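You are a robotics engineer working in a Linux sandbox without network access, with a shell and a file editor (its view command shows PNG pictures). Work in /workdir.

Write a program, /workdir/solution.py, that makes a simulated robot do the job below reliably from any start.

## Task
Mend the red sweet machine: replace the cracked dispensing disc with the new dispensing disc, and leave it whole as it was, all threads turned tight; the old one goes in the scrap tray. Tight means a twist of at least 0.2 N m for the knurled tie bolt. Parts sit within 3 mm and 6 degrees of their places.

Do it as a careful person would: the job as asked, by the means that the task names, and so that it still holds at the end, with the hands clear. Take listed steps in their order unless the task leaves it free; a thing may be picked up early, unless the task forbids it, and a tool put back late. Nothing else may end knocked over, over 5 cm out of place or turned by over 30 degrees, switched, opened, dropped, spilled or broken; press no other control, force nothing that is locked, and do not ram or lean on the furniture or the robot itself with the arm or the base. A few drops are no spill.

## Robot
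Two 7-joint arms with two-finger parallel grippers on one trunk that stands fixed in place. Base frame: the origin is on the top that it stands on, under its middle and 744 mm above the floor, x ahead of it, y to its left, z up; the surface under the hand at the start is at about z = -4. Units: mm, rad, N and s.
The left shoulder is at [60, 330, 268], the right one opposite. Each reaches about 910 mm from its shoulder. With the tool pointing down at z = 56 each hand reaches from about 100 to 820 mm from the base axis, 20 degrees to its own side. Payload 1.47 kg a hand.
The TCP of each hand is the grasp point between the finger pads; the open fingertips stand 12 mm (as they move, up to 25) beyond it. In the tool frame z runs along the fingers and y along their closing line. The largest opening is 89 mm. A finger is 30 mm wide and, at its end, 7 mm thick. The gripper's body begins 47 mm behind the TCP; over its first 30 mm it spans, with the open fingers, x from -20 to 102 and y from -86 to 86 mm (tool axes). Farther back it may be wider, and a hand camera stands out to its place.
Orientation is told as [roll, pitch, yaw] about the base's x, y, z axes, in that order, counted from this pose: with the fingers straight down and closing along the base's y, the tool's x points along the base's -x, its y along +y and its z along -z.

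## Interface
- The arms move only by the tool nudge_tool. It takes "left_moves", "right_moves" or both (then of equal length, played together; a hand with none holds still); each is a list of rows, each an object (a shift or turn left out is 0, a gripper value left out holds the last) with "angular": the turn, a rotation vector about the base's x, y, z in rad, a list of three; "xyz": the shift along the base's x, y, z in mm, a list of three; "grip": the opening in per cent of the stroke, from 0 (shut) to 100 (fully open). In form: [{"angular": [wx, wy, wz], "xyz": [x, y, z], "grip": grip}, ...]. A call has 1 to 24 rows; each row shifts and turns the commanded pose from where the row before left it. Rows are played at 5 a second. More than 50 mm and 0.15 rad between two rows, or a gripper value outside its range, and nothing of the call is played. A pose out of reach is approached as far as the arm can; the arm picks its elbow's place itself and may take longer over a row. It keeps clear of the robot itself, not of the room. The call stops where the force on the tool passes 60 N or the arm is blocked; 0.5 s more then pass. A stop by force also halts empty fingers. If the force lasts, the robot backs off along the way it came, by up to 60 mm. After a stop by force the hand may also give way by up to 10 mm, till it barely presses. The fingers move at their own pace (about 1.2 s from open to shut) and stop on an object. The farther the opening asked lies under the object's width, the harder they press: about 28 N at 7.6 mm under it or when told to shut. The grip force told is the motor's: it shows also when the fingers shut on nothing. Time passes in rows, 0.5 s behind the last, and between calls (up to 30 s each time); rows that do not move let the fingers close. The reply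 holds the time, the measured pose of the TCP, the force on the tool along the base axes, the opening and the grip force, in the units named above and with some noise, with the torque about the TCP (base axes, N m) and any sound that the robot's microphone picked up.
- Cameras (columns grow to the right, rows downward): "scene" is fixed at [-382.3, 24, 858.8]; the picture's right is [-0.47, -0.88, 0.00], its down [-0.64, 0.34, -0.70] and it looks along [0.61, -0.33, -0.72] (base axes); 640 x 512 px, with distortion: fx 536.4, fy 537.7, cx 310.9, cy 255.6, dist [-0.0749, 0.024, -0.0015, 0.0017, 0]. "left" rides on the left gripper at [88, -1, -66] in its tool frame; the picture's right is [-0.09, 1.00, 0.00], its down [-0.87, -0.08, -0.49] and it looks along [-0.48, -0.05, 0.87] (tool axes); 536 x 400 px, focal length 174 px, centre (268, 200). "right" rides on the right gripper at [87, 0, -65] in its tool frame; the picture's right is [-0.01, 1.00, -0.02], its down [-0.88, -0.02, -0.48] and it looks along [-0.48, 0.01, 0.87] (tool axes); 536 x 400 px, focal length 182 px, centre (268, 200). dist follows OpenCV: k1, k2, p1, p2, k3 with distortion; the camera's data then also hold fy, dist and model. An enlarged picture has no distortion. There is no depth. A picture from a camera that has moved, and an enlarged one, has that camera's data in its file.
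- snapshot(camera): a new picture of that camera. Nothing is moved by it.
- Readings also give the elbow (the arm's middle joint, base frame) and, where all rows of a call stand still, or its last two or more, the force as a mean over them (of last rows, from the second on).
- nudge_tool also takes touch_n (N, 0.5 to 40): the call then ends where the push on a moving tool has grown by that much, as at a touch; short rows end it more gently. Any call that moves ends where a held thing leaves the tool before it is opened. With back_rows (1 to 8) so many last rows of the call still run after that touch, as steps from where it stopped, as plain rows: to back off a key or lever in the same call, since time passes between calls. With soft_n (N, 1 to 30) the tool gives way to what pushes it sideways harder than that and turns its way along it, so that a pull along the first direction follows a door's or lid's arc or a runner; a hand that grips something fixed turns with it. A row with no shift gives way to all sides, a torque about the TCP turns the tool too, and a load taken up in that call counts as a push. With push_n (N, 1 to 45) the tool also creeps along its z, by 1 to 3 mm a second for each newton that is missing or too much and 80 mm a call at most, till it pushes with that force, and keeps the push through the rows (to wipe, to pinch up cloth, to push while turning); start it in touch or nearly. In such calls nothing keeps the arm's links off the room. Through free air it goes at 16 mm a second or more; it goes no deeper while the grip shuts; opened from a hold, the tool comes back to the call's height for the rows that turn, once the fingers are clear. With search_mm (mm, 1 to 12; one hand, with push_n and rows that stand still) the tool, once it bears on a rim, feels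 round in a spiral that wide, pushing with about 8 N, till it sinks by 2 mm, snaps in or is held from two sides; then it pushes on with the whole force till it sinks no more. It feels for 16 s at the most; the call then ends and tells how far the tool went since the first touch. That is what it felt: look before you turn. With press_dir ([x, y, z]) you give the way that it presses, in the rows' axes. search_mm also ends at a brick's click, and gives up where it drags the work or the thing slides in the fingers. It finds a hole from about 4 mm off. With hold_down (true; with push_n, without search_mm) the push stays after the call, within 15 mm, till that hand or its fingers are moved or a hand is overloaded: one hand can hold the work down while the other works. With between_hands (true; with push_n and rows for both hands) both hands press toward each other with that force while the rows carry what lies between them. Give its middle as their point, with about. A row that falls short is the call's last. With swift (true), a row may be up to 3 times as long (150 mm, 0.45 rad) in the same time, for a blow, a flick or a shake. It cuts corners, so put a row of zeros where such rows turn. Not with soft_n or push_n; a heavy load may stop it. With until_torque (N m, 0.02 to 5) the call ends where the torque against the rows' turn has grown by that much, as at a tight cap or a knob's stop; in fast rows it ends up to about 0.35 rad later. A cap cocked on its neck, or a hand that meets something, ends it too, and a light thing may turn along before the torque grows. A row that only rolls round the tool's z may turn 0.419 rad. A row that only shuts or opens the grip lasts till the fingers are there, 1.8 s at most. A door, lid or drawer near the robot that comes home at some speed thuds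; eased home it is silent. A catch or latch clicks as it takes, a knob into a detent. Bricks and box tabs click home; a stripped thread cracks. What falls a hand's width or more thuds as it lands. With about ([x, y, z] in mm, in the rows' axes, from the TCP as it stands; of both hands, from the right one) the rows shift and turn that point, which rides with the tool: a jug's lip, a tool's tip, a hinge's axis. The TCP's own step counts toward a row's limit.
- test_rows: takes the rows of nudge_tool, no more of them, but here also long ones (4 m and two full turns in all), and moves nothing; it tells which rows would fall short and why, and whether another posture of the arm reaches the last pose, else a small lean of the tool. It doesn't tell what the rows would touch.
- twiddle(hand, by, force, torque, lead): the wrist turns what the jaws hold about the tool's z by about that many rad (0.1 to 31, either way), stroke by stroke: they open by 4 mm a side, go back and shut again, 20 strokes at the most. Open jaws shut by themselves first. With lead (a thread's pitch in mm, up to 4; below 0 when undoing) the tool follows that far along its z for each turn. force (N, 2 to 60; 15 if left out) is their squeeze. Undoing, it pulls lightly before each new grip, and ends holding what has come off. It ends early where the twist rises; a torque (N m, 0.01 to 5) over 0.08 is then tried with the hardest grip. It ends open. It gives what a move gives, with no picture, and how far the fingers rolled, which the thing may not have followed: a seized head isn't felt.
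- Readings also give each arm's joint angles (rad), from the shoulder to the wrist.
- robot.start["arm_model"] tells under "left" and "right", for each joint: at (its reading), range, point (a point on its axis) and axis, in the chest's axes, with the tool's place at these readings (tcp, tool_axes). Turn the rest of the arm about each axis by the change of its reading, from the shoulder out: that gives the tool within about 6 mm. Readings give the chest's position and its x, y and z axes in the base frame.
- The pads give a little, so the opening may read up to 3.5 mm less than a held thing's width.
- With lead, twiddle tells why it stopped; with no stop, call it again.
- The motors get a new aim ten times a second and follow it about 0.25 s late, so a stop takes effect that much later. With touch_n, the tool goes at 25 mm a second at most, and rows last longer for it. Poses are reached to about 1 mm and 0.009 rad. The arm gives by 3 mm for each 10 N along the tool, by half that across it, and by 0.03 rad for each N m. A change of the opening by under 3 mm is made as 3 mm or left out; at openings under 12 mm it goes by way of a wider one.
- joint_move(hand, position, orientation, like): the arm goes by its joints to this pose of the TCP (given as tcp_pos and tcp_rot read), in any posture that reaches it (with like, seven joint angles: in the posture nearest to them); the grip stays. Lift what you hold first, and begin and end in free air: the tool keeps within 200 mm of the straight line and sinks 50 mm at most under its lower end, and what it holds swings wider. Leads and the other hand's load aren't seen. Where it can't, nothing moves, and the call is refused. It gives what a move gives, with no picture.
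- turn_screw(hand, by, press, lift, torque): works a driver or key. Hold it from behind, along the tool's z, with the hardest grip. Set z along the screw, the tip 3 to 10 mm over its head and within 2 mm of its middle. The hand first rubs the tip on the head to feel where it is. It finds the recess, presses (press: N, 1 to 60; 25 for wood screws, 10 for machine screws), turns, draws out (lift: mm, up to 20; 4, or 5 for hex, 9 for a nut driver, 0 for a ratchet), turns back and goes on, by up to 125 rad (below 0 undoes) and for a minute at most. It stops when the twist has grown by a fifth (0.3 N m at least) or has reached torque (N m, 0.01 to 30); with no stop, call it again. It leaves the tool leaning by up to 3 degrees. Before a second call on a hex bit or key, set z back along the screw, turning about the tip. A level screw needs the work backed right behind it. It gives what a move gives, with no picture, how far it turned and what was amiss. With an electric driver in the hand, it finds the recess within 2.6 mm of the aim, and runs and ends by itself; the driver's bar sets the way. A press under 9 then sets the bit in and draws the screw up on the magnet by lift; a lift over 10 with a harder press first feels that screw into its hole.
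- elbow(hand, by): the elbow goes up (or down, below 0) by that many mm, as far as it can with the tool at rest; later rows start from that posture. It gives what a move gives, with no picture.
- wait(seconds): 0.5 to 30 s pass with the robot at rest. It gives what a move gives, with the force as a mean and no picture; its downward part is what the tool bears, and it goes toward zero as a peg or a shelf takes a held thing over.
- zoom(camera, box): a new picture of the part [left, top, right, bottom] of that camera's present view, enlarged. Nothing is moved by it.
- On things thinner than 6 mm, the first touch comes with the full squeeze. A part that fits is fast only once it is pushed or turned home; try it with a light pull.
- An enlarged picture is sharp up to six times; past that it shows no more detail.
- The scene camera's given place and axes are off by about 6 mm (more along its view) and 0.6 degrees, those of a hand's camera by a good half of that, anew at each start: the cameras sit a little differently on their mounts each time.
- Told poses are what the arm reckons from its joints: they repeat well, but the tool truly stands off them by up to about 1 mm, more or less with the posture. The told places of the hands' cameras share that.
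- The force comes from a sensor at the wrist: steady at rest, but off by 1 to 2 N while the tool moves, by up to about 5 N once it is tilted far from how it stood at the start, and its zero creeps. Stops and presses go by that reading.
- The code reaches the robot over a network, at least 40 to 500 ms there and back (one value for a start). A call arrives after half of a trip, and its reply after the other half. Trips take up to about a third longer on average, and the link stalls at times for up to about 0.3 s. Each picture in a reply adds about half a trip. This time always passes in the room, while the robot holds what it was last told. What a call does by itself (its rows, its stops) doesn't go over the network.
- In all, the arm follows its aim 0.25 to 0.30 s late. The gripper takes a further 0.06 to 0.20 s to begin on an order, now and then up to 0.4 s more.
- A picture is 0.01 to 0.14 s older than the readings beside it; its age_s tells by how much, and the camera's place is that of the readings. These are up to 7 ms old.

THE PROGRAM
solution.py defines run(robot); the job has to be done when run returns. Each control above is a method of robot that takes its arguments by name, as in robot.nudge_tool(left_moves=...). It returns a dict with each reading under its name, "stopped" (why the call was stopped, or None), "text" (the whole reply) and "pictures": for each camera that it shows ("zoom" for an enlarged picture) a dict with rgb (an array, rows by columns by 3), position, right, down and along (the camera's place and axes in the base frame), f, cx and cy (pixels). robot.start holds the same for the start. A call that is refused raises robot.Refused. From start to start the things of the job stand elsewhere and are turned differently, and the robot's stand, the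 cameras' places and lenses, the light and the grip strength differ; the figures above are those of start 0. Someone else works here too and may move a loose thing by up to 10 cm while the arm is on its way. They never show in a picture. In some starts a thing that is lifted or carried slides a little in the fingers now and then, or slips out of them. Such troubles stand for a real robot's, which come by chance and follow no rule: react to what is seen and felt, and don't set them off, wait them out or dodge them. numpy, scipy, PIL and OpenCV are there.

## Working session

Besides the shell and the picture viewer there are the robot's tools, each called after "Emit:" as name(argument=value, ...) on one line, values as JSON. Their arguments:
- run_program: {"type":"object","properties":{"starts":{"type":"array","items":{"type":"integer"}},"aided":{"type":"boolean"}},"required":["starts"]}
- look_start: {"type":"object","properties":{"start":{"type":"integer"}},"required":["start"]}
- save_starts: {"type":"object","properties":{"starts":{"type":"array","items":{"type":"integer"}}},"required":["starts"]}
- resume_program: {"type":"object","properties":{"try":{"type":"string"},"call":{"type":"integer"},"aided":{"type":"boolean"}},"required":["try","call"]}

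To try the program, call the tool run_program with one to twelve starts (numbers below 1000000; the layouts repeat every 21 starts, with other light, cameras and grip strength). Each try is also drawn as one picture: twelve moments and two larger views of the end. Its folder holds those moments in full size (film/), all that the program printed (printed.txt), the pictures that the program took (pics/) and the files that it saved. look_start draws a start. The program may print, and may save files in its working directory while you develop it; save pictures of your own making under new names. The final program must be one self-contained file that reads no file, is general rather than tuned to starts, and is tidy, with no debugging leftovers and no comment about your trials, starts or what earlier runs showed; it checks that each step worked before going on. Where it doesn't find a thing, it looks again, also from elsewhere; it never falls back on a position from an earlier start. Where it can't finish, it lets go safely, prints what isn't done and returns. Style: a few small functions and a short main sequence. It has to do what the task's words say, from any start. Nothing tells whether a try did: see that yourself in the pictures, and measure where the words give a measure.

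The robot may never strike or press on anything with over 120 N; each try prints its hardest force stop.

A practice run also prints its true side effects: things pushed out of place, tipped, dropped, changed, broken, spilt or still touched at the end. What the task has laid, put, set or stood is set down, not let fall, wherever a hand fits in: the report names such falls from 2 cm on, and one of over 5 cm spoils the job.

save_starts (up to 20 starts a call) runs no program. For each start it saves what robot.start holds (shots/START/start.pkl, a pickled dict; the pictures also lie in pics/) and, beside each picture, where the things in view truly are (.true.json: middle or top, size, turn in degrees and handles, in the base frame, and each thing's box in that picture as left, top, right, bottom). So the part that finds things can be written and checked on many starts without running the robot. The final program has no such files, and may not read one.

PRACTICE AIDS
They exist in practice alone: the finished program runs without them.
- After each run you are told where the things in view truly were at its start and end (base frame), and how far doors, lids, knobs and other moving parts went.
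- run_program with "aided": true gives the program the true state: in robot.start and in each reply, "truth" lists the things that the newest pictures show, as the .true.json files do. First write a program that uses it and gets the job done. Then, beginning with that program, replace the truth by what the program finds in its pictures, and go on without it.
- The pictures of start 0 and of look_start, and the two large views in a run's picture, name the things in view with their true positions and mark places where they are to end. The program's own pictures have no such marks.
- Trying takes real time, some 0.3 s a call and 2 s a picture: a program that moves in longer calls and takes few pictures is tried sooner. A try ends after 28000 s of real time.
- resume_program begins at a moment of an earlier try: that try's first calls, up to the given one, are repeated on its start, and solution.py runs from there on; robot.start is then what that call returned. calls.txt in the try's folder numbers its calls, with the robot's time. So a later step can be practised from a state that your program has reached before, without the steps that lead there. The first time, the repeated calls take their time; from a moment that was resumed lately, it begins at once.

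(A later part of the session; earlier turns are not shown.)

```bash
cd /workdir && cat src/f_find.py src/g_work.py src/h_main.py
```

```text
# ---------------------------------------------------------------- finding things

def look_around(room):
    """Pictures all round from both hands, by rolling the wrists where they stand."""
    for _ in SIDES:
        arm, start = room.arm, room.arm.posture
        rolls = (start[6] + around(4)[1:] + PI) % (2 * PI) - PI
        room.views.append(arm.look())
        for roll in sorted(np.clip(rolls, -2.8, 2.8), key=lambda roll: -roll * start[6]):
            if room.passable(arm.posture, np.r_[start[:6], roll], arm.hand, -35) and arm.jump(np.r_[start[:6], roll]):
                room.views.append(arm.look())
        room.swap()


def vantages(place, distances, tilts, yaws=around(12)):
    """Tool poses that point at a place, each as a path of one step."""
    return np.array([[frame(place) @ spin(yaw) @ lean(tilt) @ DOWN @ frame(-distance * UP)]
                     for distance, tilt, yaw in product(distances, tilts, yaws)])


def find_table(room):
    def bears_robot(guesses):
        feet = (np.array([0, 60 + 330j, 60 - 330j]) - guesses[:, :2] @ [[1], [1j]]) * np.exp(-1j * guesses[:, 5:6])
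        return ((abs(feet.real) < TABLE[0] - 25) & (abs(feet.imag) < TABLE[1] - 25)).all(1)

    look_around(room)
    pose, _, score = search(room.views, room.table.outline, -5 * UP, (750, 750, 0, 0, 0, PI / 2, 0), 14, 5, bears_robot)
    if score < room.table.least:
        for arm in room.arm, room.idle:
            arm.nudge(20 * UP, (0, .1, 0))
        raise Trouble("the table's edges were not found")
    room.table.pose = pose


def find_on_table(room, thing, views, slack):
    """Search the free part of the table for a thing of unknown size."""
    def free(guesses):
        return (room.edge_gap(guesses[:, :3]) > border) & (room.distance(guesses[:, :3] + 8 * UP, [room.table]) > 12)

    reach, border = (780, 780, 6, 0, 0, thing.repeat / 2, .07), 1.3 * norm(thing.outline[:, 0, :2], axis=1).mean()
    pose, size, score = search(views, thing.outline, room.table.pose[:3, 3], reach, slack, 3, free)
    if score > thing.least * (1 if len(views) > 2 else 1.4):
        thing.pose, thing.size = pose, size


def look_for(room, machine):
    """Find the table, the wall behind it and everything that stands on it."""
    find_table(room)
    sought = {machine: 8, room.leaflet: 16, room.new: 5, room.tray: 8, room.stand: 6}
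    for thing, slack in sought.items():
        if thing.pose is None:
            find_on_table(room, thing, room.views, slack)
    laid_out = [thing.pose for thing in (machine, room.new, room.stand) if thing.pose is not None]
    room.wall.pose = room.table.pose @ spin(PI * (sum((inv(room.table.pose) @ pose)[1, 3] for pose in laid_out) > 0))
    zones = [room.table.pose @ frame((x, y, 0)) for x, y in product((-400, 0, 400), (-200, 200))]
    for zone in sorted(zones, key=lambda zone: -apart(zone, room.arm.tool) - apart(zone, room.idle.tool)):
        missing = [thing for thing in sought if thing.pose is None]
        if missing and apart(zone, room.idle.shoulder) < apart(zone, room.arm.shoulder):
            room.swap()
        if missing and room.visit(vantages(zone[:3, 3], (430, 520), (0, .3, .6))) is not None:
            room.views.append(room.arm.look())
            for thing in missing:
                find_on_table(room, thing, room.views[-1:], sought[thing])
    for thing in machine, room.new, room.tray:
        if thing.pose is None:
            raise Trouble(f"the {thing.name} was not found")
    stack_up(room)
    return True


def stack_up(room):
    """Take the parts' sizes and places, and the table's height, from the whole machine's."""
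    for part in room.parts:
        part.size = room.machine.size
        if part is not room.new:
            part.pose = room.home(part)
    room.bolt.pose[2, 3] -= THREAD
    for thing in room.table, room.tray, room.new:
        thing.pose[2, 3] = room.machine.pose[2, 3]


def adjust(views, thing, size_spread):
    """Fit a thing's pose and size, together with how the camera really sits, to views from several sides."""
    found = [locate([view], thing.edges(), (25, 25, 25, 0, 0, .3 * bool(thing.repeat))) for view in views]
    shown = [(view, thing.edges(change @ thing.pose)) for view, (change, score) in zip(views, found) if score > thing.least]
    if len(shown) < 4:
        raise Trouble(f"the {thing.name} was not seen from enough sides")

    def model(x):
        edges = placed(thing.outline * (thing.size + x[4]), frame(x[:3]) @ thing.pose @ spin(x[3]))
        return [(view, placed(edges, view.pose @ inv(view.pose @ frame(x[5:8], x[8:])))) for view, _ in shown]

    spread = np.array([9, 9, 9, .1 * bool(thing.repeat), size_spread] + [3] * 3 + [.006] * 3)
    x = refine(model, spread, (3, 4, 3, 2), shown)
    thing.pose, thing.size = frame(x[:3]) @ thing.pose @ spin(x[3]), thing.size + x[4]
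    return frame(x[5:8], x[8:])


def calibrate(room, thing, size_spread=0):
    """Measure a thing from near and far and from all round, and so correct the working arm's camera."""
    arm, views = room.arm, []
    top, first = thing.pose[:3, 3] + thing.outline[:, 0, 2].max() * thing.size * UP, yaw_of(arm.tool)
    for turn, distance, tilt in ((0, 230, .2), (1, 45, .1), (2, 120, .7), (3.1, 140, -.15), (4.1, 45, .2), (5.2, 110, -.1)):
        if room.visit(vantages(top, [distance], (tilt, tilt + .15), first + turn + np.linspace(-.5, .5, 5))) is None:
            room.visit(vantages(top, (distance, distance + 30), (tilt, .3)))
        views.append(arm.look(thing.edges(), 15))
    arm.camera_fix = adjust(views, thing, size_spread)


def measure(room, thing, reach=12, twist=.25):
    """Look closely at a thing where it is thought to be, and correct its pose. False if it isn't there."""
    edges, depth = thing.edges(), 5 * (thing is not room.tray)
    if thing is room.bolt:  # its shaft may be hidden, and it is too thin to tell its distance
        edges, depth = edges[edges[:, 0, 2] > thing.pose[2, 3] - 16 * (not room.fitted(thing))], 0
    if thing is room.plate and apart(thing.pose, room.collar.pose) < 30:  # the collar hides its rim
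        edges = np.vstack([edges[norm(thing.outline[:, 0, :2], axis=1) < 44], room.collar.edges()])
    bounds = reach, reach, depth, 0, 0, twist * bool(thing.repeat)
    change, score = locate([room.arm.look(edges, reach)], edges, bounds, 2.5 * thing.loose, thing.loose)
    if score < 1.3 * thing.least:
        return False
    thing.pose = change @ thing.pose
    if thing in room.parts[1:] and abs(thing.pose[2, 3] - room.home(thing)[2, 3]) < 4:
        follow(room, thing)
    return True


def follow(room, part):
    """Correct the machine's place by that of a part that sits in it."""
    off = part.pose[:2, 3] - room.machine.pose[:2, 3]
    play = min(.6, norm(off) / 2) if part.repeat else 4
    for thing in room.pile(room.machine.pose)[1:]:
        if thing is not part:
            thing.pose[:2, 3] += off * max(0, 1 - play / (norm(off) + 1e-9))


def inspect(room, thing, **options):
    """Go over a thing and measure it."""
    top = thing.edges()[:, 0]
    middle = np.r_[top[:, :2].mean(0), top[:, 2].max()]
    return room.visit(vantages(middle, (110, 160), (.1, .4, .7))) is not None and measure(room, thing, **options)


def look_from_three_sides(room, edges, distance, margin):
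    views = []
    for side in around(3) + rng.uniform(0, 2 * PI):
        paths = vantages(edges[:, 0].mean(0), (distance, 1.3 * distance), (-.45, -.2, .1)) @ lean(distance / 800)
        room.visit(paths, extra=np.resize(np.add.outer((0, 1, 2), -4 * np.cos(around(12) - side)), len(paths)))
        views.append(room.arm.look(edges, margin))
    return views


def study(room, part, rough):
    """Look closely at a part that may lie any way up. Gives the agreement, its pose, and if it is askew and upturned."""
    views, heights, fits = look_from_three_sides(room, part.edges(rough), 140, 25), part.outline[:, 0, 2], []
    for view in views:
        view.pose = inv(rough) @ view.pose
    flip = frame((heights.min() + heights.max()) * part.size * UP) @ lean(PI)
    for outline, face in product([part.outline, *part.underside], (np.eye(4), flip)):
        change, score = locate(views, placed(outline * part.size, face), (12, 12, 12, .3, .3, part.repeat / 2), 4, 1)
        fits.append((score, change @ face))
    score, best = max(fits, key=lambda fit: fit[0])
    crown = locate(views, part.edges(best)[heights > heights.max() - 1], (1, 1, 1, 0, 0, 0))[1]
    pose = rough @ best
    heading, tilt, roll = Rotation.from_matrix(pose[:3, :3]).as_euler("ZYZ")
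    upturned = len(part.holds) > 1 and bool(crown < .15 or tilt > 2.2)
    askew = upturned or abs(tilt - part.rest[1]) > .06
    if tilt > .15 and (upturned or part is room.bolt or not part.repeat):
        roll = 0  # it makes no difference, and puts the -x side uppermost
    return score, frame(pose[:3, 3]) @ spin(heading) @ lean(tilt if askew else part.rest[1]) @ spin(roll), askew, upturned


def find_again(room, thing):
    """Search for a thing that has fallen or been moved, zone by zone outward from where it was."""
    def free(guesses):
        return room.distance(guesses[:, :3], [thing, room.tray, *room.pile(room.machine.pose)]) > 0

    last, tumbles, best = thing.pose, thing in room.parts, 1.3 * thing.least
    places = moved(np.array(list(product(range(-480, 481, 320), (-280, 0, 280), [0.]))), room.table.pose)
    zones = [thing.lying(place, yaw_of(last)) for place in (np.r_[last[:2, 3], places[0, 2]], *places)]
    reach = 170, 170, *np.multiply(tumbles, (34, 1.6, 1.6)), thing.repeat / 2
    for zone in sorted(zones + ([room.home(thing)] if tumbles else []), key=lambda zone: apart(zone, last)):
        if thing.pose is not last and apart(zone, last) > 60:
            break
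        zone = raised(zone, 30 * tumbles)
        edges = thing.edges(zone) * [[1], [1], [0]]
        change, score = locate(look_from_three_sides(room, edges, 280, 200), edges, reach, 7, 1 + thing.loose, free)
        found = change @ zone, False, False
        if score > 1.3 * thing.least and tumbles:
            score, *found = study(room, thing, found[0])
        if score > best:
            best, (thing.pose, thing.askew, thing.upturned) = score, found
    if thing.pose is last:
        raise Trouble(f"the {thing.name} is lost")
    thing.lost = not (thing.askew or inspect(room, thing))


def make_sure(room, thing, **options):
    if not inspect(room, thing, **options):
        find_again(room, thing)


def measure_held(room, part):
    """See how the carried part has slid or turned between the pads."""
    tool = room.arm.tool
    view = room.arm.look(part.edges(tool @ part.held), 8)
    pads, reach = frame(turn=(PI / 2, 0, 0)), (12, 12, 1, 0, 0, .25)
    if part is room.bolt:  # only a slide along it shows
        pads, reach = inv(part.held), (0, 0, 10, 0, 0, 0)
    view.pose = pads @ inv(tool) @ view.pose
    change, score = locate([view], part.edges(pads @ part.held), reach)
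    if score > 1.3 * part.least:
        part.held = inv(pads) @ change @ pads @ part.held
    elif part is not room.bolt:
        raise Trouble(f"the {part.name} hangs askew")


# ---------------------------------------------------------------- moving parts

def parking(room, part, toward=None):
    """Poses for a part on bare table, roomy and near the machine."""
    grid = np.array([(x, y, 0.) for x, y in product(range(-640, 640, 20), range(-400, 401, 20))])
    spots, busy = moved(grid, room.table.pose), np.ones(len(grid))
    for view in room.views:
        pixels, _, seen = view.trace(np.stack([spots, 0 * spots + UP, 0 * spots + UP], 1))
        clutter = cv2.blur(view.strength + (view.rgb.min(2) > 235) * np.float32(.05), (41, 41))
        busy = np.where(seen, np.minimum(busy, clutter[tuple(pixels.astype(int).T[::-1])]), busy)
    outs = [norm(spots[:, :2] - arm.shoulder[:2, 3], axis=1) for arm in (room.arm, room.idle)]
    gap = np.min([room.distance(spots + 12 * UP, (room.table, part)), room.edge_gap(spots) - 15, outs[1] - 110], 0)
    costs = (norm(spots - (room.machine.pose if toward is None else toward)[:3, 3], axis=1) + 4 * np.maximum(0, 110 - gap)
             + 2 * np.maximum(0, abs(outs[0] - 430) - 150) + 3000 * np.minimum(busy, .1))
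    costs[gap < 80], chosen = np.inf, []
    while len(chosen) < 10 and np.isfinite(costs).any():
        chosen.append(spots[costs.argmin()])
        costs[norm(spots - chosen[-1], axis=1) < 70] = np.inf
    ways = [(frame((55 * (part is room.bolt), 0, 0)) @ part.lying(0 * UP, 0), 0)]
    if part.upturned:  # on its edge, and tipped on as far as the hand can go
        ways = [(raised(pose, -part.balls(pose)[:, 2].min()), 10 * pose[2, 2] * part.pose[2, 2])
                for pose in map(lean, np.linspace(PI / 2, 2.7, 5))]
    return [(frame(spot) @ spin(yaw) @ pose, cost + rank * .25)
            for rank, spot in enumerate(chosen) for yaw in around(8) + rank for pose, cost in ways]


def descents(part, poses):
    """The paths by which the tool brings a part down to these poses and then leaves it."""
    heights = np.linspace(part.lift, 0, 5)
    return np.stack([raised(poses, height) for height in heights] + [part.backed(poses, way) for way in heights[2::-2]], 1)


def loaded_hand(part, grasp):
    return np.vstack([hand_balls(part.opening), part.balls(inv(grasp))])


def best_goal(room, part, grasp, goals):
    """Of the (pose, cost) goals, the handiest for this grasp: its cost, its pose and the posture above it."""
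    poses, extra = map(np.array, zip(*goals))
    postures, costs = room.entries(descents(part, poses @ grasp), loaded_hand(part, grasp), room.pile(poses[0]) + [part])
    best = np.argmin(costs + extra)
    return costs[best] + extra[best], poses[best], postures[best]


def plan_move(room, part, goals):
    """A grasp that suits both ends: (posture above the part, its turn, grasp, goal, posture above the goal) or None."""
    turns = np.array([spin(angle) for angle in around(18 if part.upturned or part is room.bolt and room.fitted(part) else 1)])
    picks, plans = [], []
    for grasp in part.grasps:
        poses, slant = part.pose @ turns @ grasp, np.arctan2(norm(grasp[:2, 2]), abs(grasp[2, 2]))
        postures, costs = room.entries(descents(part, poses)[:, ::-1], hand_balls(part.opening), room.pile(part.pose), 24)
        costs += 4 * min(slant, PI / 2 - slant) - part.askew * rng.normal(poses[:, 2, 3], 3) / 4
        picks += [(cost, posture, turn, grasp) for cost, posture, turn in zip(costs, postures, turns) if cost < np.inf]
    for cost, posture, turn, grasp in sorted(picks, key=lambda pick: pick[0]):
        more, goal, above = best_goal(room, part, grasp, goals)
        if more < np.inf:
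            plans.append((cost + more, posture, turn, grasp, goal, above))
        if len(plans) * len(goals) > 150:
            break
    return min(plans, key=lambda plan: plan[0])[1:] if plans else None


def descend(arm, part, pose):
    """Bring the open fingers around a part, by touch once they are close."""
    arm.glide(part.backed(pose, 80 if part.askew else 22), opening=part.opening)
    if arm.glide(pose, pace=4, touch_n=4):
        if norm((arm.tool - pose)[:3, 3]) > 4 + 5 * part.upturned:
            part.lost = True
            raise Trouble(f"the fingers met something on their way to the {part.name}")
        arm.glide(part.backed(arm.tool, 2))


def pick(room, part, grasp):
    """From above a part: go down, take it and lift it."""
    arm = room.arm
    descend(arm, part, part.pose @ grasp)
    arm.grip(0)
    if abs(arm.opening - part.width) > 2.9 + 2 * part.askew + 8 * part.upturned:
        part.lost = True
        raise Trouble(f"the fingers did not close on the {part.name}")
    part.held, arm.load = inv(arm.tool) @ part.pose, part
    part.held[1, 3] = inv(grasp)[1, 3]
    arm.nudge(part.lift * UP, pace=14)


def let_go(room, part, pose):
    """Open, draw back, and note where the part now is. One that was turned over has to be looked for."""
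    clear = part.backed(room.arm.tool, 110)
    room.arm.grip(part.opening)
    part.pose, part.lost, part.askew, part.upturned = pose, part.upturned, False, False
    room.arm.glide(clear, pace=30)


def lay_down(room, goal, leeway=22):
    """Set the carried part down by touch, unless it lands more than `leeway` too high."""
    arm, part = room.arm, room.arm.load
    pose = goal @ inv(part.held)
    arm.glide(raised(pose, 45), pace=30)
    if not arm.nudge(-85 * UP, pace=3, touch_n=3) or arm.tool[2, 3] > pose[2, 3] + leeway:
        raise Trouble(f"the place for the {part.name} is not as it was seen")
    let_go(room, part, goal)


def seat(room, goal):
    """Lower the carried part into the machine by touch, feeling around where it lands too high."""
    arm, part = room.arm, room.arm.load
    measure_held(room, part)
    pose = goal @ inv(part.held)
    arm.glide(raised(pose, part.rise * part.size + 6), pace=30)
    for k in range(16):
        aim = pose[:2, 3] + .7 * np.sqrt(k) * np.array([np.cos(2.4 * k), np.sin(2.4 * k)])
        arm.nudge(np.r_[aim - arm.tool[:2, 3], 0])
        arm.nudge((pose[2, 3] - 5 - arm.tool[2, 3]) * UP, pace=2, touch_n=3)
        if arm.tool[2, 3] < pose[2, 3] + 3.5:
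            return let_go(room, part, goal)
        arm.nudge(3 * UP)
    raise Trouble(f"the {part.name} does not go into its seat")


def confirm(room, part):
    part.lost = not measure(room, part)
    if part.lost:
        raise Trouble(f"the {part.name} is not where it should be")


def recover(room):
    """After a mishap: get the hand clear, and put down what it still holds."""
    arm, part = room.arm, room.arm.load
    if part:
        under = arm.tool @ part.held
        part.pose, part.lost = part.lying(np.r_[under[:2, 3], room.table.pose[2, 3]], yaw_of(under)), True
        if room.fitted(part):
            part.pose = room.home(part)
    if not arm.holding:
        arm.grip(np.clip(arm.opening + 13, 24, 89))
    for _ in range(5):
        if min(room.distance(moved(arm.hand[:, :3], arm.tool), [room.wall]) - arm.hand[:, 3]) < 15:
            arm.nudge(40 * UP, pace=15)
    if arm.holding:
        elsewhere = [goal for goal in parking(room, part) if apart(goal[0], part.pose) > 100]
        cost, goal, above = best_goal(room, part, inv(part.held), elsewhere)
        if cost == np.inf:
            arm.nudge(-400 * UP, pace=4, touch_n=3)
            return let_go(room, part, part.pose)
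        room.travel(above)
        lay_down(room, goal, 50)


def move(room, part, targets):
    """Bring a part to one of targets(), or nearer to them. True once it is there."""
    if part.lost:
        find_again(room, part)
    goals = (lambda: parking(room, part)) if part.upturned else targets
    plan = plan_move(room, part, goals())
    if not plan:
        room.change_arms()
        plan = plan_move(room, part, goals())
    direct = bool(plan)
    plan = plan or plan_move(room, part, parking(room, part, targets()[0][0]))
    if not plan:
        return False
    if room.arm.camera_fix is None:
        make_sure(room, part, reach=20)
        calibrate(room, part)
        return False
    posture, turn, grasp, goal, above = plan
    part.pose = part.pose @ turn
    room.travel(posture)
    if not part.askew:
        confirm(room, part)
    pick(room, part, grasp)
    room.travel(above)
    fitting = apart(goal, room.machine.pose) < 30
    (seat if fitting else lay_down)(room, goal)
    if part.lost:
        return False
    confirm(room, part)
    square = part is room.bolt or abs(yaw_of(inv(goal) @ part.pose)) < .07
    return square and abs(part.pose[2, 3] - goal[2, 3]) < 3.5 if fitting else direct


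def take_off(room, part):
    return move(room, part, lambda: parking(room, part))


def fit(room, part):
    turns = around(18 if part is room.bolt else 3 if part is room.new else 1)
    return move(room, part, lambda: [(room.home(part) @ spin(turn), 0) for turn in turns])


def scrap(room, part):
    make_sure(room, room.tray)
    move(room, part, lambda: [(room.tray.pose @ frame((x, 0, 4)) @ spin(yaw), abs(x) / 15)
                              for x, yaw in product((0, -15, 15), around(18))])
    make_sure(room, room.tray)
    return all(abs((inv(room.tray.pose) @ part.pose)[:3, 3]) < (35, 25, 13))


def note_turn_of(room, part):
    """See how a part is turned in the machine. The collar is turned like the plate, the new disc like the old."""
    make_sure(room, part, twist=part.repeat / 2)
    for each in part, room.new if part is room.old else room.collar:
        each.yaw = yaw_of(part.pose)
        if room.fitted(each):
            each.pose = frame(each.pose[:3, 3]) @ spin(each.yaw)
    return True


# ---------------------------------------------------------------- the thread

def reach_knob(room, sense):
    """Put the open fingers around the knob from above. Gives the turn that one stroke can make."""
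    arm, bolt = room.arm, room.bolt
    grasp = frame((fingertip(bolt.width) + 2.5) * UP) @ DOWN
    if room.lid.lost:
        find_again(room, room.lid)
    for stroke in sense * np.array([5.6, 4.5, 3, 1.5]):
        turns = [spin(yaw) for yaw in around(36)]
        paths = [[raised(bolt.pose @ turn @ grasp, height) for height in (100, 50)]
                 + [bolt.pose @ turn @ spin(roll) @ grasp for roll in np.linspace(0, stroke, 14)] for turn in turns]
        chosen = room.visit(paths, hand_balls(bolt.opening), room.pile(bolt.pose))
        if chosen is not None:
            confirm(room, room.lid)
            bolt.pose[:2, 3] = room.machine.pose[:2, 3]
            descend(arm, bolt, bolt.pose @ turns[chosen] @ grasp)
            return stroke
    room.change_arms()
    calibrate(room, room.lid)
    raise Trouble("the knob was out of reach")


def strokes(room, sense):
    """Take hold of the knob for stroke after stroke. Gives each stroke's turn, and the turns made before it."""
    arm, bolt = room.arm, room.bolt
    longest = reach_knob(room, sense)
    start, turns = arm.tool, 0
    for stroke in [sense * 1.5] + [longest] * int(5 + 7 * 2 * PI / abs(longest)):  # a quarter turn centres the knob
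        arm.grip(0)
        yield stroke * UP, turns
        arm.grip(bolt.opening)
        made = (sense * (yaw_of(arm.tool) - yaw_of(start)) + .6) % (2 * PI) - .6
        turns += made / (2 * PI)
        arm.nudge(0 * UP, -sense * made * UP, swing=.41)
        arm.glide(raised(start, sense * min(THREAD, turns)))


def wind(arm, stroke, turns, **options):
    """One stroke along the thread. The first one presses on the knob."""
    if turns:
        return arm.nudge(stroke / (2 * PI), stroke, **options)
    return arm.nudge(0 * UP, stroke, push_n=HOLD_DOWN, **options)


def unscrew(room, bolt):
    """Turn the bolt out till a light pull meets nothing."""
    arm = room.arm
    for stroke, turns in strokes(room, 1):
        if turns > 4.5:
            slack = arm.read("force")[2]
            arm.nudge(2.5 * UP)
            pull = slack - arm.read("force")[2]
            arm.nudge(-2.5 * UP)
            if pull < 3:
                let_go(room, bolt, room.home(bolt))
                return True
        wind(arm, stroke, turns, swing=.41 if turns else .14)
    let_go(room, bolt, bolt.pose)
    return False


def tighten(room, bolt):
    """Screw the bolt in and twist it tight. Where its thread does not take, set it in anew."""
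    arm, snug = room.arm, False
    for stroke, turns in strokes(room, -1):
        if snug and turns < 3:
            break
        if snug and twist_tight(arm):
            let_go(room, bolt, raised(room.home(bolt), -THREAD))
            return True
        snug = not snug and wind(arm, stroke, turns, swing=.3 if turns < 3.5 else .14, until_torque=.13)
    let_go(room, bolt, bolt.pose)
    if snug:
        unscrew(room, bolt)
    fit(room, bolt)
    return False


def twist_tight(arm):
    """Twist till the wrist feels ample torque. Where the pads slip first, what they still hold has to be enough."""
    zero = arm.read("wrist_torque")[2]
    return (arm.nudge(0 * UP, -.7 * UP, swing=.03, push_n=HOLD_DOWN, until_torque=1.7 * TIGHT)
            or arm.read("wrist_torque")[2] - zero > 1.2 * TIGHT
            or arm.call("twiddle", hand=arm.side, by=.4, force=60, torque=1.1 * TIGHT, lead=1))


# ---------------------------------------------------------------- the job

def ease(room):
    """From how many sides the working arm gets at the knob, the new disc and the tray."""
    return np.prod([.1 + np.isfinite(room.entries(vantages(raised(thing.pose, 30)[:3, 3], (20, 100), (0, .6)),
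                                                  hand_balls(40), room.pile(thing.pose))[1]).mean()
                    for thing in (room.bolt, room.bolt, room.new, room.tray)])


def size_up(room, machine):
    """Leave the work to the handier arm, and measure the machine with its camera."""
    room.change_arms()
    first = ease(room)
    room.change_arms()
    if ease(room) < first:
        room.swap()
    calibrate(room, machine, .05)
    stack_up(room)
    for thing in room.new, room.tray:
        make_sure(room, thing, reach=20)
    return True


def persist(room, step, thing):
    """Take a step till it has worked, clearing up after each mishap."""
    for _ in range(8):
        try:
            if step(room, thing):
                return True
        except Trouble as trouble:
            print(f"Trying again: {trouble}.")
            for _ in range(3):
                with suppress(Trouble):
                    recover(room)
                    break
    return False


def run(robot):
    room = Room(robot)
    bolt, lid, globe, collar, plate, old, new = room.parts
    steps = [(look_for, room.machine), (size_up, room.machine), (unscrew, bolt),
             (take_off, bolt), (take_off, lid), (take_off, globe), (note_turn_of, plate),
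             (take_off, collar), (take_off, plate), (note_turn_of, old), (scrap, old),
             *((fit, part) for part in (new, plate, collar, globe, lid, bolt)), (tighten, bolt)]
    while steps and persist(room, *steps[0]):
        steps.pop(0)
    for step, thing in steps:
        print("Not done:", step.__name__.replace("_", " "), "the", thing.name)
```

```bash
cd /workdir && cat dev/both.sh dev/build.sh dev/mock.py dev/mock2.py; ls /tmp/W*.pkl 2>/dev/null | head -3; cat /tmp/noroute.txt | head -20
```

```text
export OMP_NUM_THREADS=1 OPENBLAS_NUM_THREADS=1
f=$1; shift; printf '%s\n' "$@" | xargs -P2 -n1 python3 $f 2>&1 | sort -n -s -k1,1 | cut -c1-330
cd /workdir; cat src/*.py > solution.py; [ "$1" = clean ] || cat dev/hook.py "$@" >> solution.py; python3 -m py_compile solution.py && wc -l solution.py
"""kinematic dry run of the plan on the surveyed layouts"""
exec(open('/workdir/dev/lib.py').read())
import pickle,os,traceback
cv2.setNumThreads(1)
class Fake:
    class Refused(Exception): pass
    def __init__(s,start): s.start=start
def setq(a,q):
    T=a.frames(q[None])[0,8]; a.reply=dict(a.reply); k=a.side
    a.reply.update({k+'_joint angles':q,k+'_tcp_pos':T[:3,3],k+'_tcp_rot':Rotation.from_matrix((T@DOWN)[:3,:3]).as_euler('xyz')})
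ST={}
def jump(a,q): ST['jumps']+=1; ST['path']+=abs(q-a.posture).max(); setq(a,q); return True
def nudge(a,shift,turn=(0,0,0),pace=40,swing=.14,opening=None,**st):
    if opening: a.reply[a.side+'_grip_width']=opening
    hit=st.get('touch_n') and a.load is not None
    if hit and abs(shift[2]+85)<1e-6: shift=-45*UP
    T=a.tool; q=a.posture[None]
    for k in np.linspace(0,1,3+int(norm(turn)*4)):
        P=frame(turn=np.multiply(turn,k))@T; P[:3,3]=T[:3,3]+np.multiply(shift,k); q,ok=a.steer(q,P,4)
    if not ok[0] or (q<a.low).any() or (q>a.high).any(): ST['log']+=' !LIMIT'
    setq(a,q[0])
    if 'until_torque' in st: ST['wound']=ST.get('wound',0)+abs(turn[2]); return ST['wound']>33
    return bool(hit)
def grip(a,w):
    a.load=None; a.reply[a.side+'_grip_width']=w or ST['part'].width
Arm.jump,Arm.nudge,Arm.grip=jump,nudge,grip
import copy
Arm.look=lambda *a:copy.copy(ST['V'][0])
def locate(views,edges,reach,*a): assert len(edges)>20 and len(reach)==6; return np.eye(4),1
def refine(model,spread,slacks,shown=None): model(spread*0); ST['log']+=' cal'*bool(shown); return spread*0
_pick=pick
def pick(room,part,grasp,*a):
    ST['part']=part; ST['log']+=' %s:%s%d'%(room.arm.side[0].upper(),part.name.split()[0][:3],round(np.degrees(np.arcsin(grasp[2,0])))); _pick(room,part,grasp,*a)
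_rk=reach_knob
def reach_knob(*a):
    ST['part']=a[0].bolt; r=_rk(*a); ST['log']+=' knob%.1f'%r; return r
_survey=look_for
def look_around(room):
    for c in util.survey(ST['s'])[0]:
        if c['cam']=='scene': continue
        v=View(c); l=c['read']; k=c['cam']; T=frame(l[k+'_tcp_pos'],Rotation.from_euler('xyz',l[k+'_tcp_rot']).as_rotvec())@DOWN
        f=hand_balls(89)[:IN_SIGHT]; v.hide(moved(f[:,:3],T),f[:,3]); room.views.append(v)
    ST['V']=room.views
def look_for(room,m=None):
    f=f"/tmp/W{ST['s']}.pkl"
    if os.path.exists(f):
        look_around(room)
        for t in room.things: t.pose,t.size=pickle.load(open(f,'rb'))[t.name]
    else:
        v=Room.visit; Room.visit=lambda *a,**k:None
        try: _survey(room,room.machine)
        finally: Room.visit=v
        pickle.dump({t.name:(t.pose,t.size) for t in room.things},open(f,'wb'))
    T={**util.truth(ST['s']),**util.survey(ST['s'])[1]}
    for t,n in((room.machine,'sweet machine lid'),(room.new,'new dispensing disc'),(room.tray,'gum scrap'),(room.leaflet,'leaflet'),(room.stand,'bolt stand')):
        if t.pose is None: ST['log']+=' NO-'+t.name
        elif n in T and norm(t.pose[:2,3]-(T[n].get('centre') or T[n]['top'])[:2])>14: ST['log']+=' BAD-'+t.name
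    return True
survey=look_for
_nt=note_turn_of
def note_turn_of(room,part,*a):
    part.pose=frame(part.pose[:3,3])@spin(np.radians({**util.truth(ST['s']),**util.survey(ST['s'])[1]}['brush plate']['yaw'])); return _nt(room,part,*a)
_route=Room.route
def route(self,goal,*a):
    try: return _route(self,goal,*a)
    except Trouble:
        ends=np.array([self.arm.posture,goal]); P=np.linspace(*ends,15); ST['log']+=' NOROUTE'
        print(ST['s'],ST['log'],'ends',ends,self.clearance(P,self.arm.hand),self.arm.frames(P)[:,8,:3,3].T,self.idle.tool[:3,3],sep='\n',file=open('/tmp/noroute.txt','a'))
        raise
Room.route=route
if __name__=='__main__':
  for s in map(int,sys.argv[1:]):
    ST.update(s=s,jumps=0,path=0,log=''); t=time.time()
    def print(*a,**k):
        if k: __builtins__.print(*a,**k)
        else: ST['log']+=' <'+' '.join(a)+'>'
    run(Fake(util.survey(s)[2][0]))
    print(s,ST['log'],'| jumps',ST['jumps'],'rad',round(ST['path']),'cpu',round(time.time()-t),flush=True)
"""dry run with every part falling askew once"""
main=__name__; __name__='x'; exec(open('/workdir/dev/mock.py').read())
TILTS={'tie bolt':[180,105],'lid':[147,30],'globe':[90,15],'collar':[180,53],'brush plate':[162,150],'cracked disc':[180,90],'new disc':[149,180]}
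def find_again(room,p):
    t=np.radians(ST.pop('tilt',None) or (90 if p is room.collar else np.degrees(p.rest[1]))); up=bool(t>2.2)
    if up and p not in(room.bolt,room.collar): t=PI-t
    R=spin(rng.uniform(0,7))@lean(t); p.pose=frame(np.r_[p.pose[:2,3],room.table.pose[2,3]-p.balls(R)[:,2].min()+17*(t<.1 and up)])@R
    p.lost,p.askew,p.upturned=False,up or abs(t-p.rest[1])>.06,up
_mv=move; done=set()
def move(room,p,tg):
    if p not in done and not room.fitted(p) or p is room.old and p not in done:
        done.add(p); p.lost=True; ST['tilt']=TILTS[p.name][ST['s']%2]; ST['log']+=' [%d]'%ST['tilt']
        if p is room.old: p.pose=parking(room,p)[0][0]
    return _mv(room,p,tg)
_ld=lay_down
def lay_down(room,goal,*a):
    if room.arm.load.upturned: ST['log']+='(%d,%d)'%(np.degrees(np.arccos(goal[2,2])),np.degrees(np.arcsin(-room.arm.tool[2,2])))
    _ld(room,goal,*a)
s=int(sys.argv[1]); ST.update(s=s,jumps=0,path=0,log=''); t=time.time()
def print(*a,**k):
    if k: __builtins__.print(*a,**k)
    else: ST['log']+=' <'+' '.join(a)+'>'
run(Fake(util.survey(s)[2][0])); L=ST['log']
print(s,L[L.find(' ['):].split('> <Not')[0],'cpu',round(time.time()-t),flush=True)
/tmp/W42.pkl
/tmp/W43.pkl
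/tmp/W44.pkl
51
 cal knob5.8 L:tie-50 L:lid0 L:glo0 L:col0 NOROUTE
ends
[[ 0.57 -0.09  0.01  2.12  0.    1.11 -1.73]
 [-1.93 -0.44  0.68  2.62  0.35  0.91  1.68]]
[36.6  36.58 36.57 36.55 36.53 36.52 29.49 20.92 14.07  9.26  8.22 11.54 18.56 26.66 33.03]
[[431.58 451.07 464.3  471.17 471.68 465.86 453.81 435.69 411.74 382.26 347.67 308.48 265.32 218.96 170.33]
 [ 90.56 139.9  190.65 242.09 293.52 344.2  393.42 440.44 484.54 524.96 560.97 591.82 616.79 635.22 646.51]
 [235.83 233.12 230.1  226.67 222.75 218.28 213.21 207.5  201.12 194.09 186.41 178.1  169.21 159.8  149.94]]
[ 243.85 -484.22  498.1 ]
51
 cal knob5.8 L:tie-50 L:lid0 L:glo0 L:col0 NOROUTE NOROUTE
ends
[[ 0.57 -0.09  0.01  2.12  0.    1.11 -1.73]
 [-1.94 -0.48  0.8   2.61  0.43  0.93  0.95]]
[36.6  36.59 36.58 36.56 36.55 36.53 29.27 20.7  13.88  9.15  8.27 11.77 18.97 25.39 31.55]
[[431.58 449.15 461.49 468.56 470.3  466.7  457.74 443.45 423.88 399.12 369.35 334.81 295.9  253.13 207.21]
 [ 90.56 135.96 182.52 229.75 277.14 324.19 370.36 415.12 457.87 497.98 534.76 567.49 595.4  617.7  633.61]
 [235.83 234.56 232.86 230.6  227.65 223.92 219.32 213.8  207.32 199.9  191.53 182.27 172.19 161.38 149.94]]
[ 243.85 -484.22  498.1 ]
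```

```bash
cd /workdir && cat dev/hook.py dev/limit.py dev/drop.py dev/flip.py; ls runs | tail -30
```

```text
# ==== development logging
import time as _time, pickle as _pickle, traceback as _tb
np.set_printoptions(suppress=True, precision=2, linewidth=220)
_L = open("log.txt", "w"); _T = {}; _S = dict(n=0, t=0, pic=0); _STATES = {}; _HELD = {}
_N = {"tie bolt": "knurled tie bolt", "lid": "sweet machine lid", "globe": "sweet machine globe", "collar": "globe collar", "brush plate": "brush plate",
      "cracked disc": "cracked dispensing disc", "new disc": "new dispensing disc", "machine": "sweet machine lid", "scrap tray": "scrap tray"}
def _log(*a): print(f"{_S['n']:3d} {_S['t']:6.1f}", *a, file=_L, flush=True)
class _Robot:
    def __init__(s, r): s.r = r; s.start = r.start; s.Refused = r.Refused
    def __getattr__(s, name):
        def f(**k):
            try: r = getattr(s.r, name)(**k)
            except s.Refused as e:
                _log("  REFUSED", name, np.array(k.get("like", 0)), np.array(k.get("position", 0)), str(e)[:300]); raise
            _S['n'] += 1; _S['t'] = r.get('t', _S['t'])
            for t in r.get('truth', []): _T[t['name']] = t
            if name not in ('zoom', 'snapshot'):
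                side = k.get('hand') or ('left' if 'left_moves' in k else 'right' if 'right_moves' in k or 'room' not in _S else _S['room'].arm.side); rows = k.get(side + '_moves', [])
                g = lambda x: np.array(r[side + '_' + x])
                what = f"{len(rows)}r {sum(np.array(x.get('xyz', [0, 0, 0.])) for x in rows).round(1)} {sum(x.get('angular', [0, 0, 0.])[2] for x in rows):.2f}" if rows else g('joint angles')
                _log("   .", name[:5], side[0], what, {a: b for a, b in k.items() if a.endswith(('_n', 'torque', '_mm'))} or '', '>', g('tcp_pos'), 'F', g('force'), 'T', g('wrist_torque'), 'w', g('grip_width'), r['stopped'] or '', r.get('heard') or '')
                if 'like' in k and abs(g('joint angles') - k['like']).max() > .1: _log('   . dev', round(abs(g('joint angles') - k['like']).max(), 2), g('joint angles') - k['like'], g('tcp_pos') - k['position'])
                if 'search_mm' in k or name == 'twiddle': _log('   . TEXT', [l for l in r['text'].split('\n') if not l.startswith(('left_', 'right_', 'chest', 't:'))])
            return r
        return f
def _err(thing):
    t = _T.get(_N.get(thing.name))
    if not t or thing.pose is None: return ''
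    if thing.name == 'machine': return f"err {thing.pose[:3, 3] - [*t['centre'][:2], _T.get('sweet machine body', t)['foot_top_z'][0]]} size {_T.get('knurled tie bolt', t)['size'][2] / 139.2:.3f}"
    z = [b[0][2, 3] + s * b[1][2] for b in thing.blocks for s in (-1, 1)]
    c = moved(np.array([0, 0, (min(z) + max(z)) / 2 * thing.size]), thing.pose)
    return f"err {c - np.array(t.get('centre') or t['top'])} true yaw {t.get('yaw')} tilt {t.get('tilt')} z {t.get('foot_top_z')}"
def _wrap(name):
    g = globals()[name]
    def f(room, *a, **k):
        th = a[0] if a and isinstance(a[0], Thing) else None
        if name in ('take_off', 'fit', 'scrap', 'unscrew', 'tighten', 'note_turn_of'):
            _log('=====', name, th.name if th else '')
            _STATES[_S['n']] = dict(side=room.arm.side, fix={x.side: x.camera_fix for x in (room.arm, room.idle)}, things={t.name: {q: getattr(t, q, None) for q in ('pose', 'size', 'yaw')} for t in room.things})
            _STATES[_S['n']] = _pickle.loads(_pickle.dumps(_STATES[_S['n']])); _pickle.dump(_STATES, open('states.pkl', 'wb'))
        before = None if th is None or th.pose is None else th.pose.copy(); held = th.held.copy() if name == 'measure_held' else None
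        c = _time.process_time(); r = g(room, *a, **k); c = _time.process_time() - c
        if name in ('measure', 'calibrate', 'find_on_table', 'find_again') and th.pose is not None:
            _log(name, th.name, r, f"score {_S.get('score', 0):.2f}", th.pose[:3, 3], f"yaw {np.degrees(yaw_of(th.pose)):.1f} size {th.size:.3f}", '' if before is None else f"moved {th.pose[:3, 3] - before[:3, 3]}", _err(th), f"cpu {c:.1f}")
        elif name == 'find_on_table': _log(name, th.name, 'NONE', _S.get('score'))
        if name == 'calibrate': _log('camera', room.arm.camera_fix[:3, 3], np.degrees(Rotation.from_matrix(room.arm.camera_fix[:3, :3]).as_rotvec()))
        if name == 'measure_held':
            p, arm = th, room.arm; keep = p.pose; p.pose = arm.tool @ p.held
            _log('held', p.name, None, f"score {_S['score']:.2f}", p.pose[:3, 3] - (arm.tool @ held)[:3, 3], np.degrees([np.arccos(min(1, p.pose[2, 2]))]), _err(p)); p.pose = keep
            _HELD[_S['n']] = dict(name=p.name, tool=arm.tool, held=held, size=p.size, w=arm.opening, truth=_T.get(_N[p.name]), fix=arm.camera_fix); _pickle.dump(_HELD, open('held.pkl', 'wb'))
        return r
    f.__name__ = name; globals()[name] = f
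_nudge = Arm.nudge
def _nudged(a, shift, turn=(0, 0, 0), **k):
    q, T = a.posture[None], a.tool; r = _nudge(a, shift, turn, **k); room = _S.get('room')
    if norm(turn) > 1 and r: return r
    for f in np.linspace(0, 1, 12)[1:]:
        P = a.tool if norm(turn) < 1 else frame(turn=np.multiply(turn, f)) @ T; P[:3, 3] = T[:3, 3] * (1 - f) + f * a.tool[:3, 3]; q = a.steer(q, P, 3)[0]
    d = np.ptp(a.balls(np.array([q[0], a.posture]), a.hand)[0][:, :25], axis=0).max()
    g = room.clearance(a.posture[None], hand_balls(30), [t for t in room.things if t.name != 'robot'])[0] if room and room.arm is a and room.wall.pose is not None else 99
    if d > 25 or g < 0: _log(f'DRIFT {d:.0f} gap {g:.0f}', q[0], a.posture)
    return r
Arm.nudge = _nudged
_init = Room.__init__
def _inited(s, r): _init(s, r); _S['room'] = s
Room.__init__ = _inited
_search = search
def search(*a, **k):
    r = _search(*a, **k); _S['score'] = r[1]; return r
for _n in ('take_off', 'fit', 'scrap', 'unscrew', 'tighten', 'note_turn_of', 'measure', 'calibrate', 'find_on_table', 'find_again', 'measure_held'): _wrap(_n)
_print = print
def print(*a, **k):
    _print(*a, **k)
    if 'file' not in k: _log('PRINT', *a)
_run = run
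def run(robot):
    try: _run(_Robot(robot))
    except Exception as e: _log('CRASH', _tb.format_exc()); _print('CRASH', repr(e)[:150])
    for n, t in _T.items():
        if n in _N.values() or 'body' in n: _log('end', n, t.get('centre'), t.get('yaw'), t.get('tilt'), t.get('foot_top_z'))
    _print('calls', _S['n'], 't', _S['t'], 'cpu', round(_time.process_time()))
_attempt = move; _C = dict(n=0)
def move(*a):
    _C['n'] += 1
    if _S['n'] > 620 or _C['n'] > 21: raise RuntimeError('budget')
    return _attempt(*a)
_call = Arm.call
def _limited(a, *b, **k):
    if _S['n'] > 640 or _S['n'] > 200 and _C['n'] == 0: raise RuntimeError('budget')
    return _call(a, *b, **k)
Arm.call = _limited

# ---- practice: let parts fall on the way and note how they land
_R = np.random.default_rng(); _D = []; _arm = dict(on=False)
class _Dropped(Exception): pass
_pick0 = pick; _plan0 = plan_move
def plan_move(*a):
    _arm['plan'] = _plan0(*a); return _arm['plan']
def _drop(room, part, grasp):
    arm = room.arm; u = _R.random(); w = min(89, part.width * part.size + 9) / .89; key = f"{arm.side}_moves"
    fitting = apart(_arm['plan'][3], room.machine.pose) < 30
    if u < .4 and not fitting:
        descend(arm, part, part.pose @ grasp); arm.grip(0); k = int(_R.integers(4, 9)); how = f'lift{k}'
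        arm.call("nudge_tool", **{key: [dict(xyz=[0, 0, 13], **({'grip': w} if i == k else {})) for i in range(min(9, k + 2))]})
    else:
        _pick0(room, part, grasp); a = arm.tool[:3, 3]; above = _arm['plan'][4]; b = arm.frames(above[None])[0, 8, :3, 3]
        if fitting:
            room.travel(above); arm.load = None
            if u < .4: how = 'over'; arm.nudge(-_R.uniform(0, 110 - part.rise) * UP * (part is not room.bolt)); arm.grip(w * .89); return how
            d = (a - b) * (1, 1, 0); d *= 120 / norm(d); arm.nudge(d); d = -d; n = 5
        else:
            d = (b - a) * (1, 1, 0); d *= min(1, 200 / norm(d)); n = int(norm(d) / 28) + 1; arm.load = None
        k = int(_R.integers(0, n)); how = f"{'to' if fitting else 'from'}{k}/{n}"
        arm.call("nudge_tool", **{key: [dict(xyz=(d / n).tolist(), **({'grip': w} if i == k else {})) for i in range(min(n, k + 3))]})
    return how
def pick(room, part, grasp):
    if not _arm['on']: return _pick0(room, part, grasp)
    _arm['how'] = _drop(room, part, grasp); raise _Dropped
def _trial(room, step, part):
    _arm['on'] = True
    try: persist(room, step, part); return 'stuck'
    except _Dropped: pass
    finally: _arm['on'] = False
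    arm = room.arm; arm.load = None; arm.call('wait', seconds=3); arm.nudge(60 * UP); name = _N[part.name]; _T.pop(name, None); hand = arm.tool[:3, 3]
    part.pose = room.home(part); shots = []
    def shot(v): shots.append(dict(rgb=cv2.imencode('.png', v.rgb)[1], f=v.f, centre=v.centre, pose=v.pose, tool=arm.tool, w=arm.opening, truth=_T.get(name)))
    def go(c, k, d):
        P = vantages(c, d, (.1, .35, .6)); room.visit(P, extra=-4 * (P[:, 0, :2, 3] + 88 * P[:, 0, :2, 0] - c[:2]) @ (np.cos(2.1 * k), np.sin(2.1 * k)) / d[0])
    for k in range(3):
        go(np.r_[hand[:2], room.table.pose[2, 3]], k, (280, 360)); shot(arm.look())
    if name not in _T: arm.robot.snapshot(camera='scene')
    t = _T.get(name); state = 'gone'
    if t and t['centre'][2] > -50:
        c = np.array(t['centre']); high = c[2] > 70; off = norm(c[:2] - room.machine.pose[:2, 3])
        if not high: part.pose = part.lying(np.r_[c[:2], room.table.pose[2, 3]], 0)
        for k in range(3):
            go(c + 30 * UP, k, (110, 160)); shot(arm.look(np.array([[c] * 3]), 90))
        t = _T[name]
        state = ('seated' if off < 4 and t['tilt'] < 3 else 'blocked') if high else 'upright' if t['tilt'] < 3 or part is room.bolt else 'upset'
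    _log('DROP', part.name, _arm['how'], state, t and (t['tilt'], round(norm(np.array(t['centre'][:2]) - hand[:2])), round(norm(t['centre'][:2] - room.machine.pose[:2, 3])), t['centre'][2]))
    _D.append(dict(name=part.name, how=_arm['how'], state=state, shots=shots, hand=hand, things={x.name: (None if x.pose is None else x.pose.copy(), x.size) for x in room.things})); _pickle.dump(_D, open('drops.pkl', 'wb'))
    if state == 'upright' and _arm['how'] != 'flip': find_again(room, part)
    return state
def _run(robot):
    room = Room(robot); first = int(_R.integers(0, 6))
    for s in (look_for, room.machine), (size_up, room.machine), (unscrew, room.bolt): persist(room, *s)
    for k, part in enumerate(room.parts[:6]):
        if part is room.collar: persist(room, note_turn_of, room.plate)
        if part is room.old: persist(room, note_turn_of, part)
        state = 'seated'
        for _ in range(3 * (k >= first)):
            if state in ('seated', 'upright'): state = _trial(room, take_off if state == 'seated' else fit, part)
        if state in ('blocked', 'stuck'): return
        if state == 'seated' and not persist(room, take_off, part): return
    state = 'upright'
    for _ in range(4):
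        if state in ('seated', 'upright'): state = _trial(room, take_off if state == 'seated' else fit, room.new)

def _drop(room, part, grasp):
    arm = room.arm; _pick0(room, part, grasp); spot = _arm['plan'][3][:3, 3]
    room.visit([[frame(spot + 150 * UP) @ spin(y) @ lean(1.85 if part is not room.bolt else .9) @ DOWN @ spin(r)] for y in around(12) for r in (0, PI)])
    arm.load = None; back = (-45 * arm.tool[:3, 2] * (1, 1, 0)).tolist()
    arm.call("nudge_tool", **{f"{arm.side}_moves": [dict(grip=70), dict(xyz=back), dict(xyz=back)]})
    return 'flip'
def _run(robot):
    room = Room(robot)
    for s in (look_for, room.machine), (size_up, room.machine), (unscrew, room.bolt): persist(room, *s)
    for k, part in enumerate(room.parts):
        if part is room.collar: persist(room, note_turn_of, room.plate)
        if part is room.old: persist(room, note_turn_of, part)
        _trial(room, take_off, part)
024_start8
025_start22
025_start23
025_start25
025_start27
025_start30
025_start31
025_start36
025_start38
025_start39
025_start40
025_start47
025_start59
026_start1
026_start10
026_start11
026_start12
026_start14
026_start15
026_start16
026_start20
026_start3
026_start6
026_start7
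026_start9
027_start10
027_start12
027_start18
027_start2
027_start6
```

```bash
cd /workdir && rm -f /tmp/W*.pkl /tmp/noroute.txt && sed -i "s/_S\['score'\] = r\[1\]/_S['score'] = r[2]/" dev/hook.py && time bash dev/both.sh dev/mock.py 42 43 44 45 46 48 49 50 51 52 53 54 55 56 57 58 59 60 61 62
```

```text
Still running in the background as job /tmp/bash_jobs.1000/c7f2a7927ae5 (pid 9008).
```

```bash
cat /tmp/bash_jobs.1000/c7f2a7927ae5/stdout /tmp/bash_jobs.1000/c7f2a7927ae5/stderr
```

```text
42  cal knob5.6 R:tie-50 R:lid0 R:glo0 R:col0 R:bru-17 R:cra-17 R:new-32 R:bru-17 R:col0 R:glo0 R:lid0 R:tie-50 knob-5.6 | jumps 49 rad 65 cpu 72
43  NOROUTE cal knob5.6 R:tie-50 R:lid0 R:glo0 R:col0 R:bru0 R:cra0 R:new0 R:bru0 R:col0 R:glo0 R:lid0 R:tie-50 knob-5.6 | jumps 57 rad 61 cpu 82
44  cal knob5.6 R:tie-50 R:lid0 R:glo0 R:col0 R:bru0 R:cra-17 R:new0 R:bru0 R:col0 R:glo0 R:lid0 R:tie-50 knob-5.6 | jumps 45 rad 65 cpu 75
45  cal knob5.6 R:tie-50 R:lid0 R:glo0 R:col0 R:bru0 R:cra0 R:new0 R:bru0 R:col0 R:glo0 R:lid0 R:tie-50 knob-3.0 | jumps 50 rad 46 cpu 73
46  cal knob3.0 R:tie-50 R:lid0 R:glo0 R:col0 R:bru0 R:cra0 R:new-17 R:bru0 R:col0 R:glo0 R:lid0 R:tie-50 knob-3.0 | jumps 51 rad 54 cpu 73
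48  NOROUTE cal knob5.6 L:tie-50 L:lid0 L:glo0 L:col0 L:bru0 L:cra0 L:new0 L:bru0 L:col0 L:glo0 L:lid0 L:tie-50 knob-5.6 | jumps 54 rad 56 cpu 77
49  cal knob5.6 L:tie-50 L:lid0 L:glo0 L:col0 L:bru17 L:cra17 L:new-17 L:bru-17 L:col0 L:glo0 L:lid0 L:tie-50 knob-5.6 | jumps 49 rad 59 cpu 76
50  cal knob5.6 R:tie-50 R:lid0 R:glo0 R:col0 R:bru17 R:cra-17 R:new-17 R:bru-17 R:col0 R:glo0 R:lid0 R:tie-50 knob-5.6 | jumps 60 rad 84 cpu 82
51  cal knob5.6 L:tie-50 L:lid0 L:glo0 L:col0 L:bru0 L:cra0 L:new0 L:bru0 L:col0 L:glo0 L:lid0 L:tie-50 knob-5.6 | jumps 45 rad 58 cpu 74
52  cal knob5.6 R:tie-50 R:lid0 R:glo0 R:col0 R:bru0 R:cra0 R:new0 R:bru0 R:col0 R:glo0 R:lid0 R:tie-50 knob-5.6 | jumps 54 rad 62 cpu 87
53  cal knob5.6 L:tie-50 L:lid0 L:glo0 L:col0 L:bru0 L:cra0 NOROUTE <Trying again: no clear way was found for the arm.> L:new-32 L:bru0 L:col0 L:glo0 L:lid0 L:tie-50 knob-5.6 | jumps 50 rad 59 cpu 94
54  NOROUTE cal knob5.6 R:tie-50 R:lid0 R:glo0 R:col0 R:bru0 R:cra32 R:new0 R:bru0 R:col0 R:glo0 R:lid0 R:tie-50 knob-5.6 | jumps 48 rad 55 cpu 79
55  cal knob5.6 R:tie-50 R:lid0 R:glo0 R:col0 R:bru0 R:cra-17 R:new-32 R:bru-17 R:col0 R:glo0 R:lid0 R:tie-50 knob-5.6 | jumps 46 rad 54 cpu 69
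56  BAD-new disc cal knob5.6 R:tie-50 R:lid0 R:glo0 R:col0 R:bru-17 R:cra32 R:new0 R:bru-17 R:col0 R:glo0 R:lid0 R:tie-50 knob-5.6 | jumps 48 rad 58 cpu 69
57  cal knob5.6 R:tie-50 R:lid0 R:glo0 R:col0 R:bru0 R:cra0 R:new0 R:bru0 R:col0 R:glo0 R:lid0 R:tie-50 knob-5.6 | jumps 46 rad 51 cpu 73
58  cal knob5.6 R:tie-50 R:lid0 R:glo0 R:col0 R:bru0 R:cra17 R:new-32 R:bru0 R:col0 R:glo0 R:lid0 R:tie-50 knob-5.6 | jumps 41 rad 60 cpu 68
59  NO-leaflet cal knob5.6 R:tie-50 R:lid0 R:glo0 R:col0 R:bru0 R:cra17 R:new17 R:bru0 R:col0 R:glo0 R:lid0 R:tie-50 knob-5.6 | jumps 53 rad 59 cpu 69
60  cal knob5.6 R:tie-50 R:lid0 R:glo0 R:col0 R:bru0 R:cra0 R:new0 R:bru0 R:col0 R:glo0 R:lid0 R:tie-50 knob-5.6 | jumps 45 rad 47 cpu 70
61  cal knob3.0 R:tie-50 R:lid17 R:glo0 R:col17 R:bru-17 R:cra32 R:new-32 R:bru-17 R:col17 R:glo0 R:lid-17 R:tie-50 knob-3.0 | jumps 67 rad 79 cpu 73
62  cal knob5.6 R:tie-50 R:lid0 R:glo0 R:col0 R:bru0 R:cra0 R:new0 R:bru0 R:col0 R:glo0 R:lid0 R:tie-50 knob-5.6 | jumps 46 rad 52 cpu 75

real	12m48.299s
user	24m42.817s
sys	0m16.871s
```

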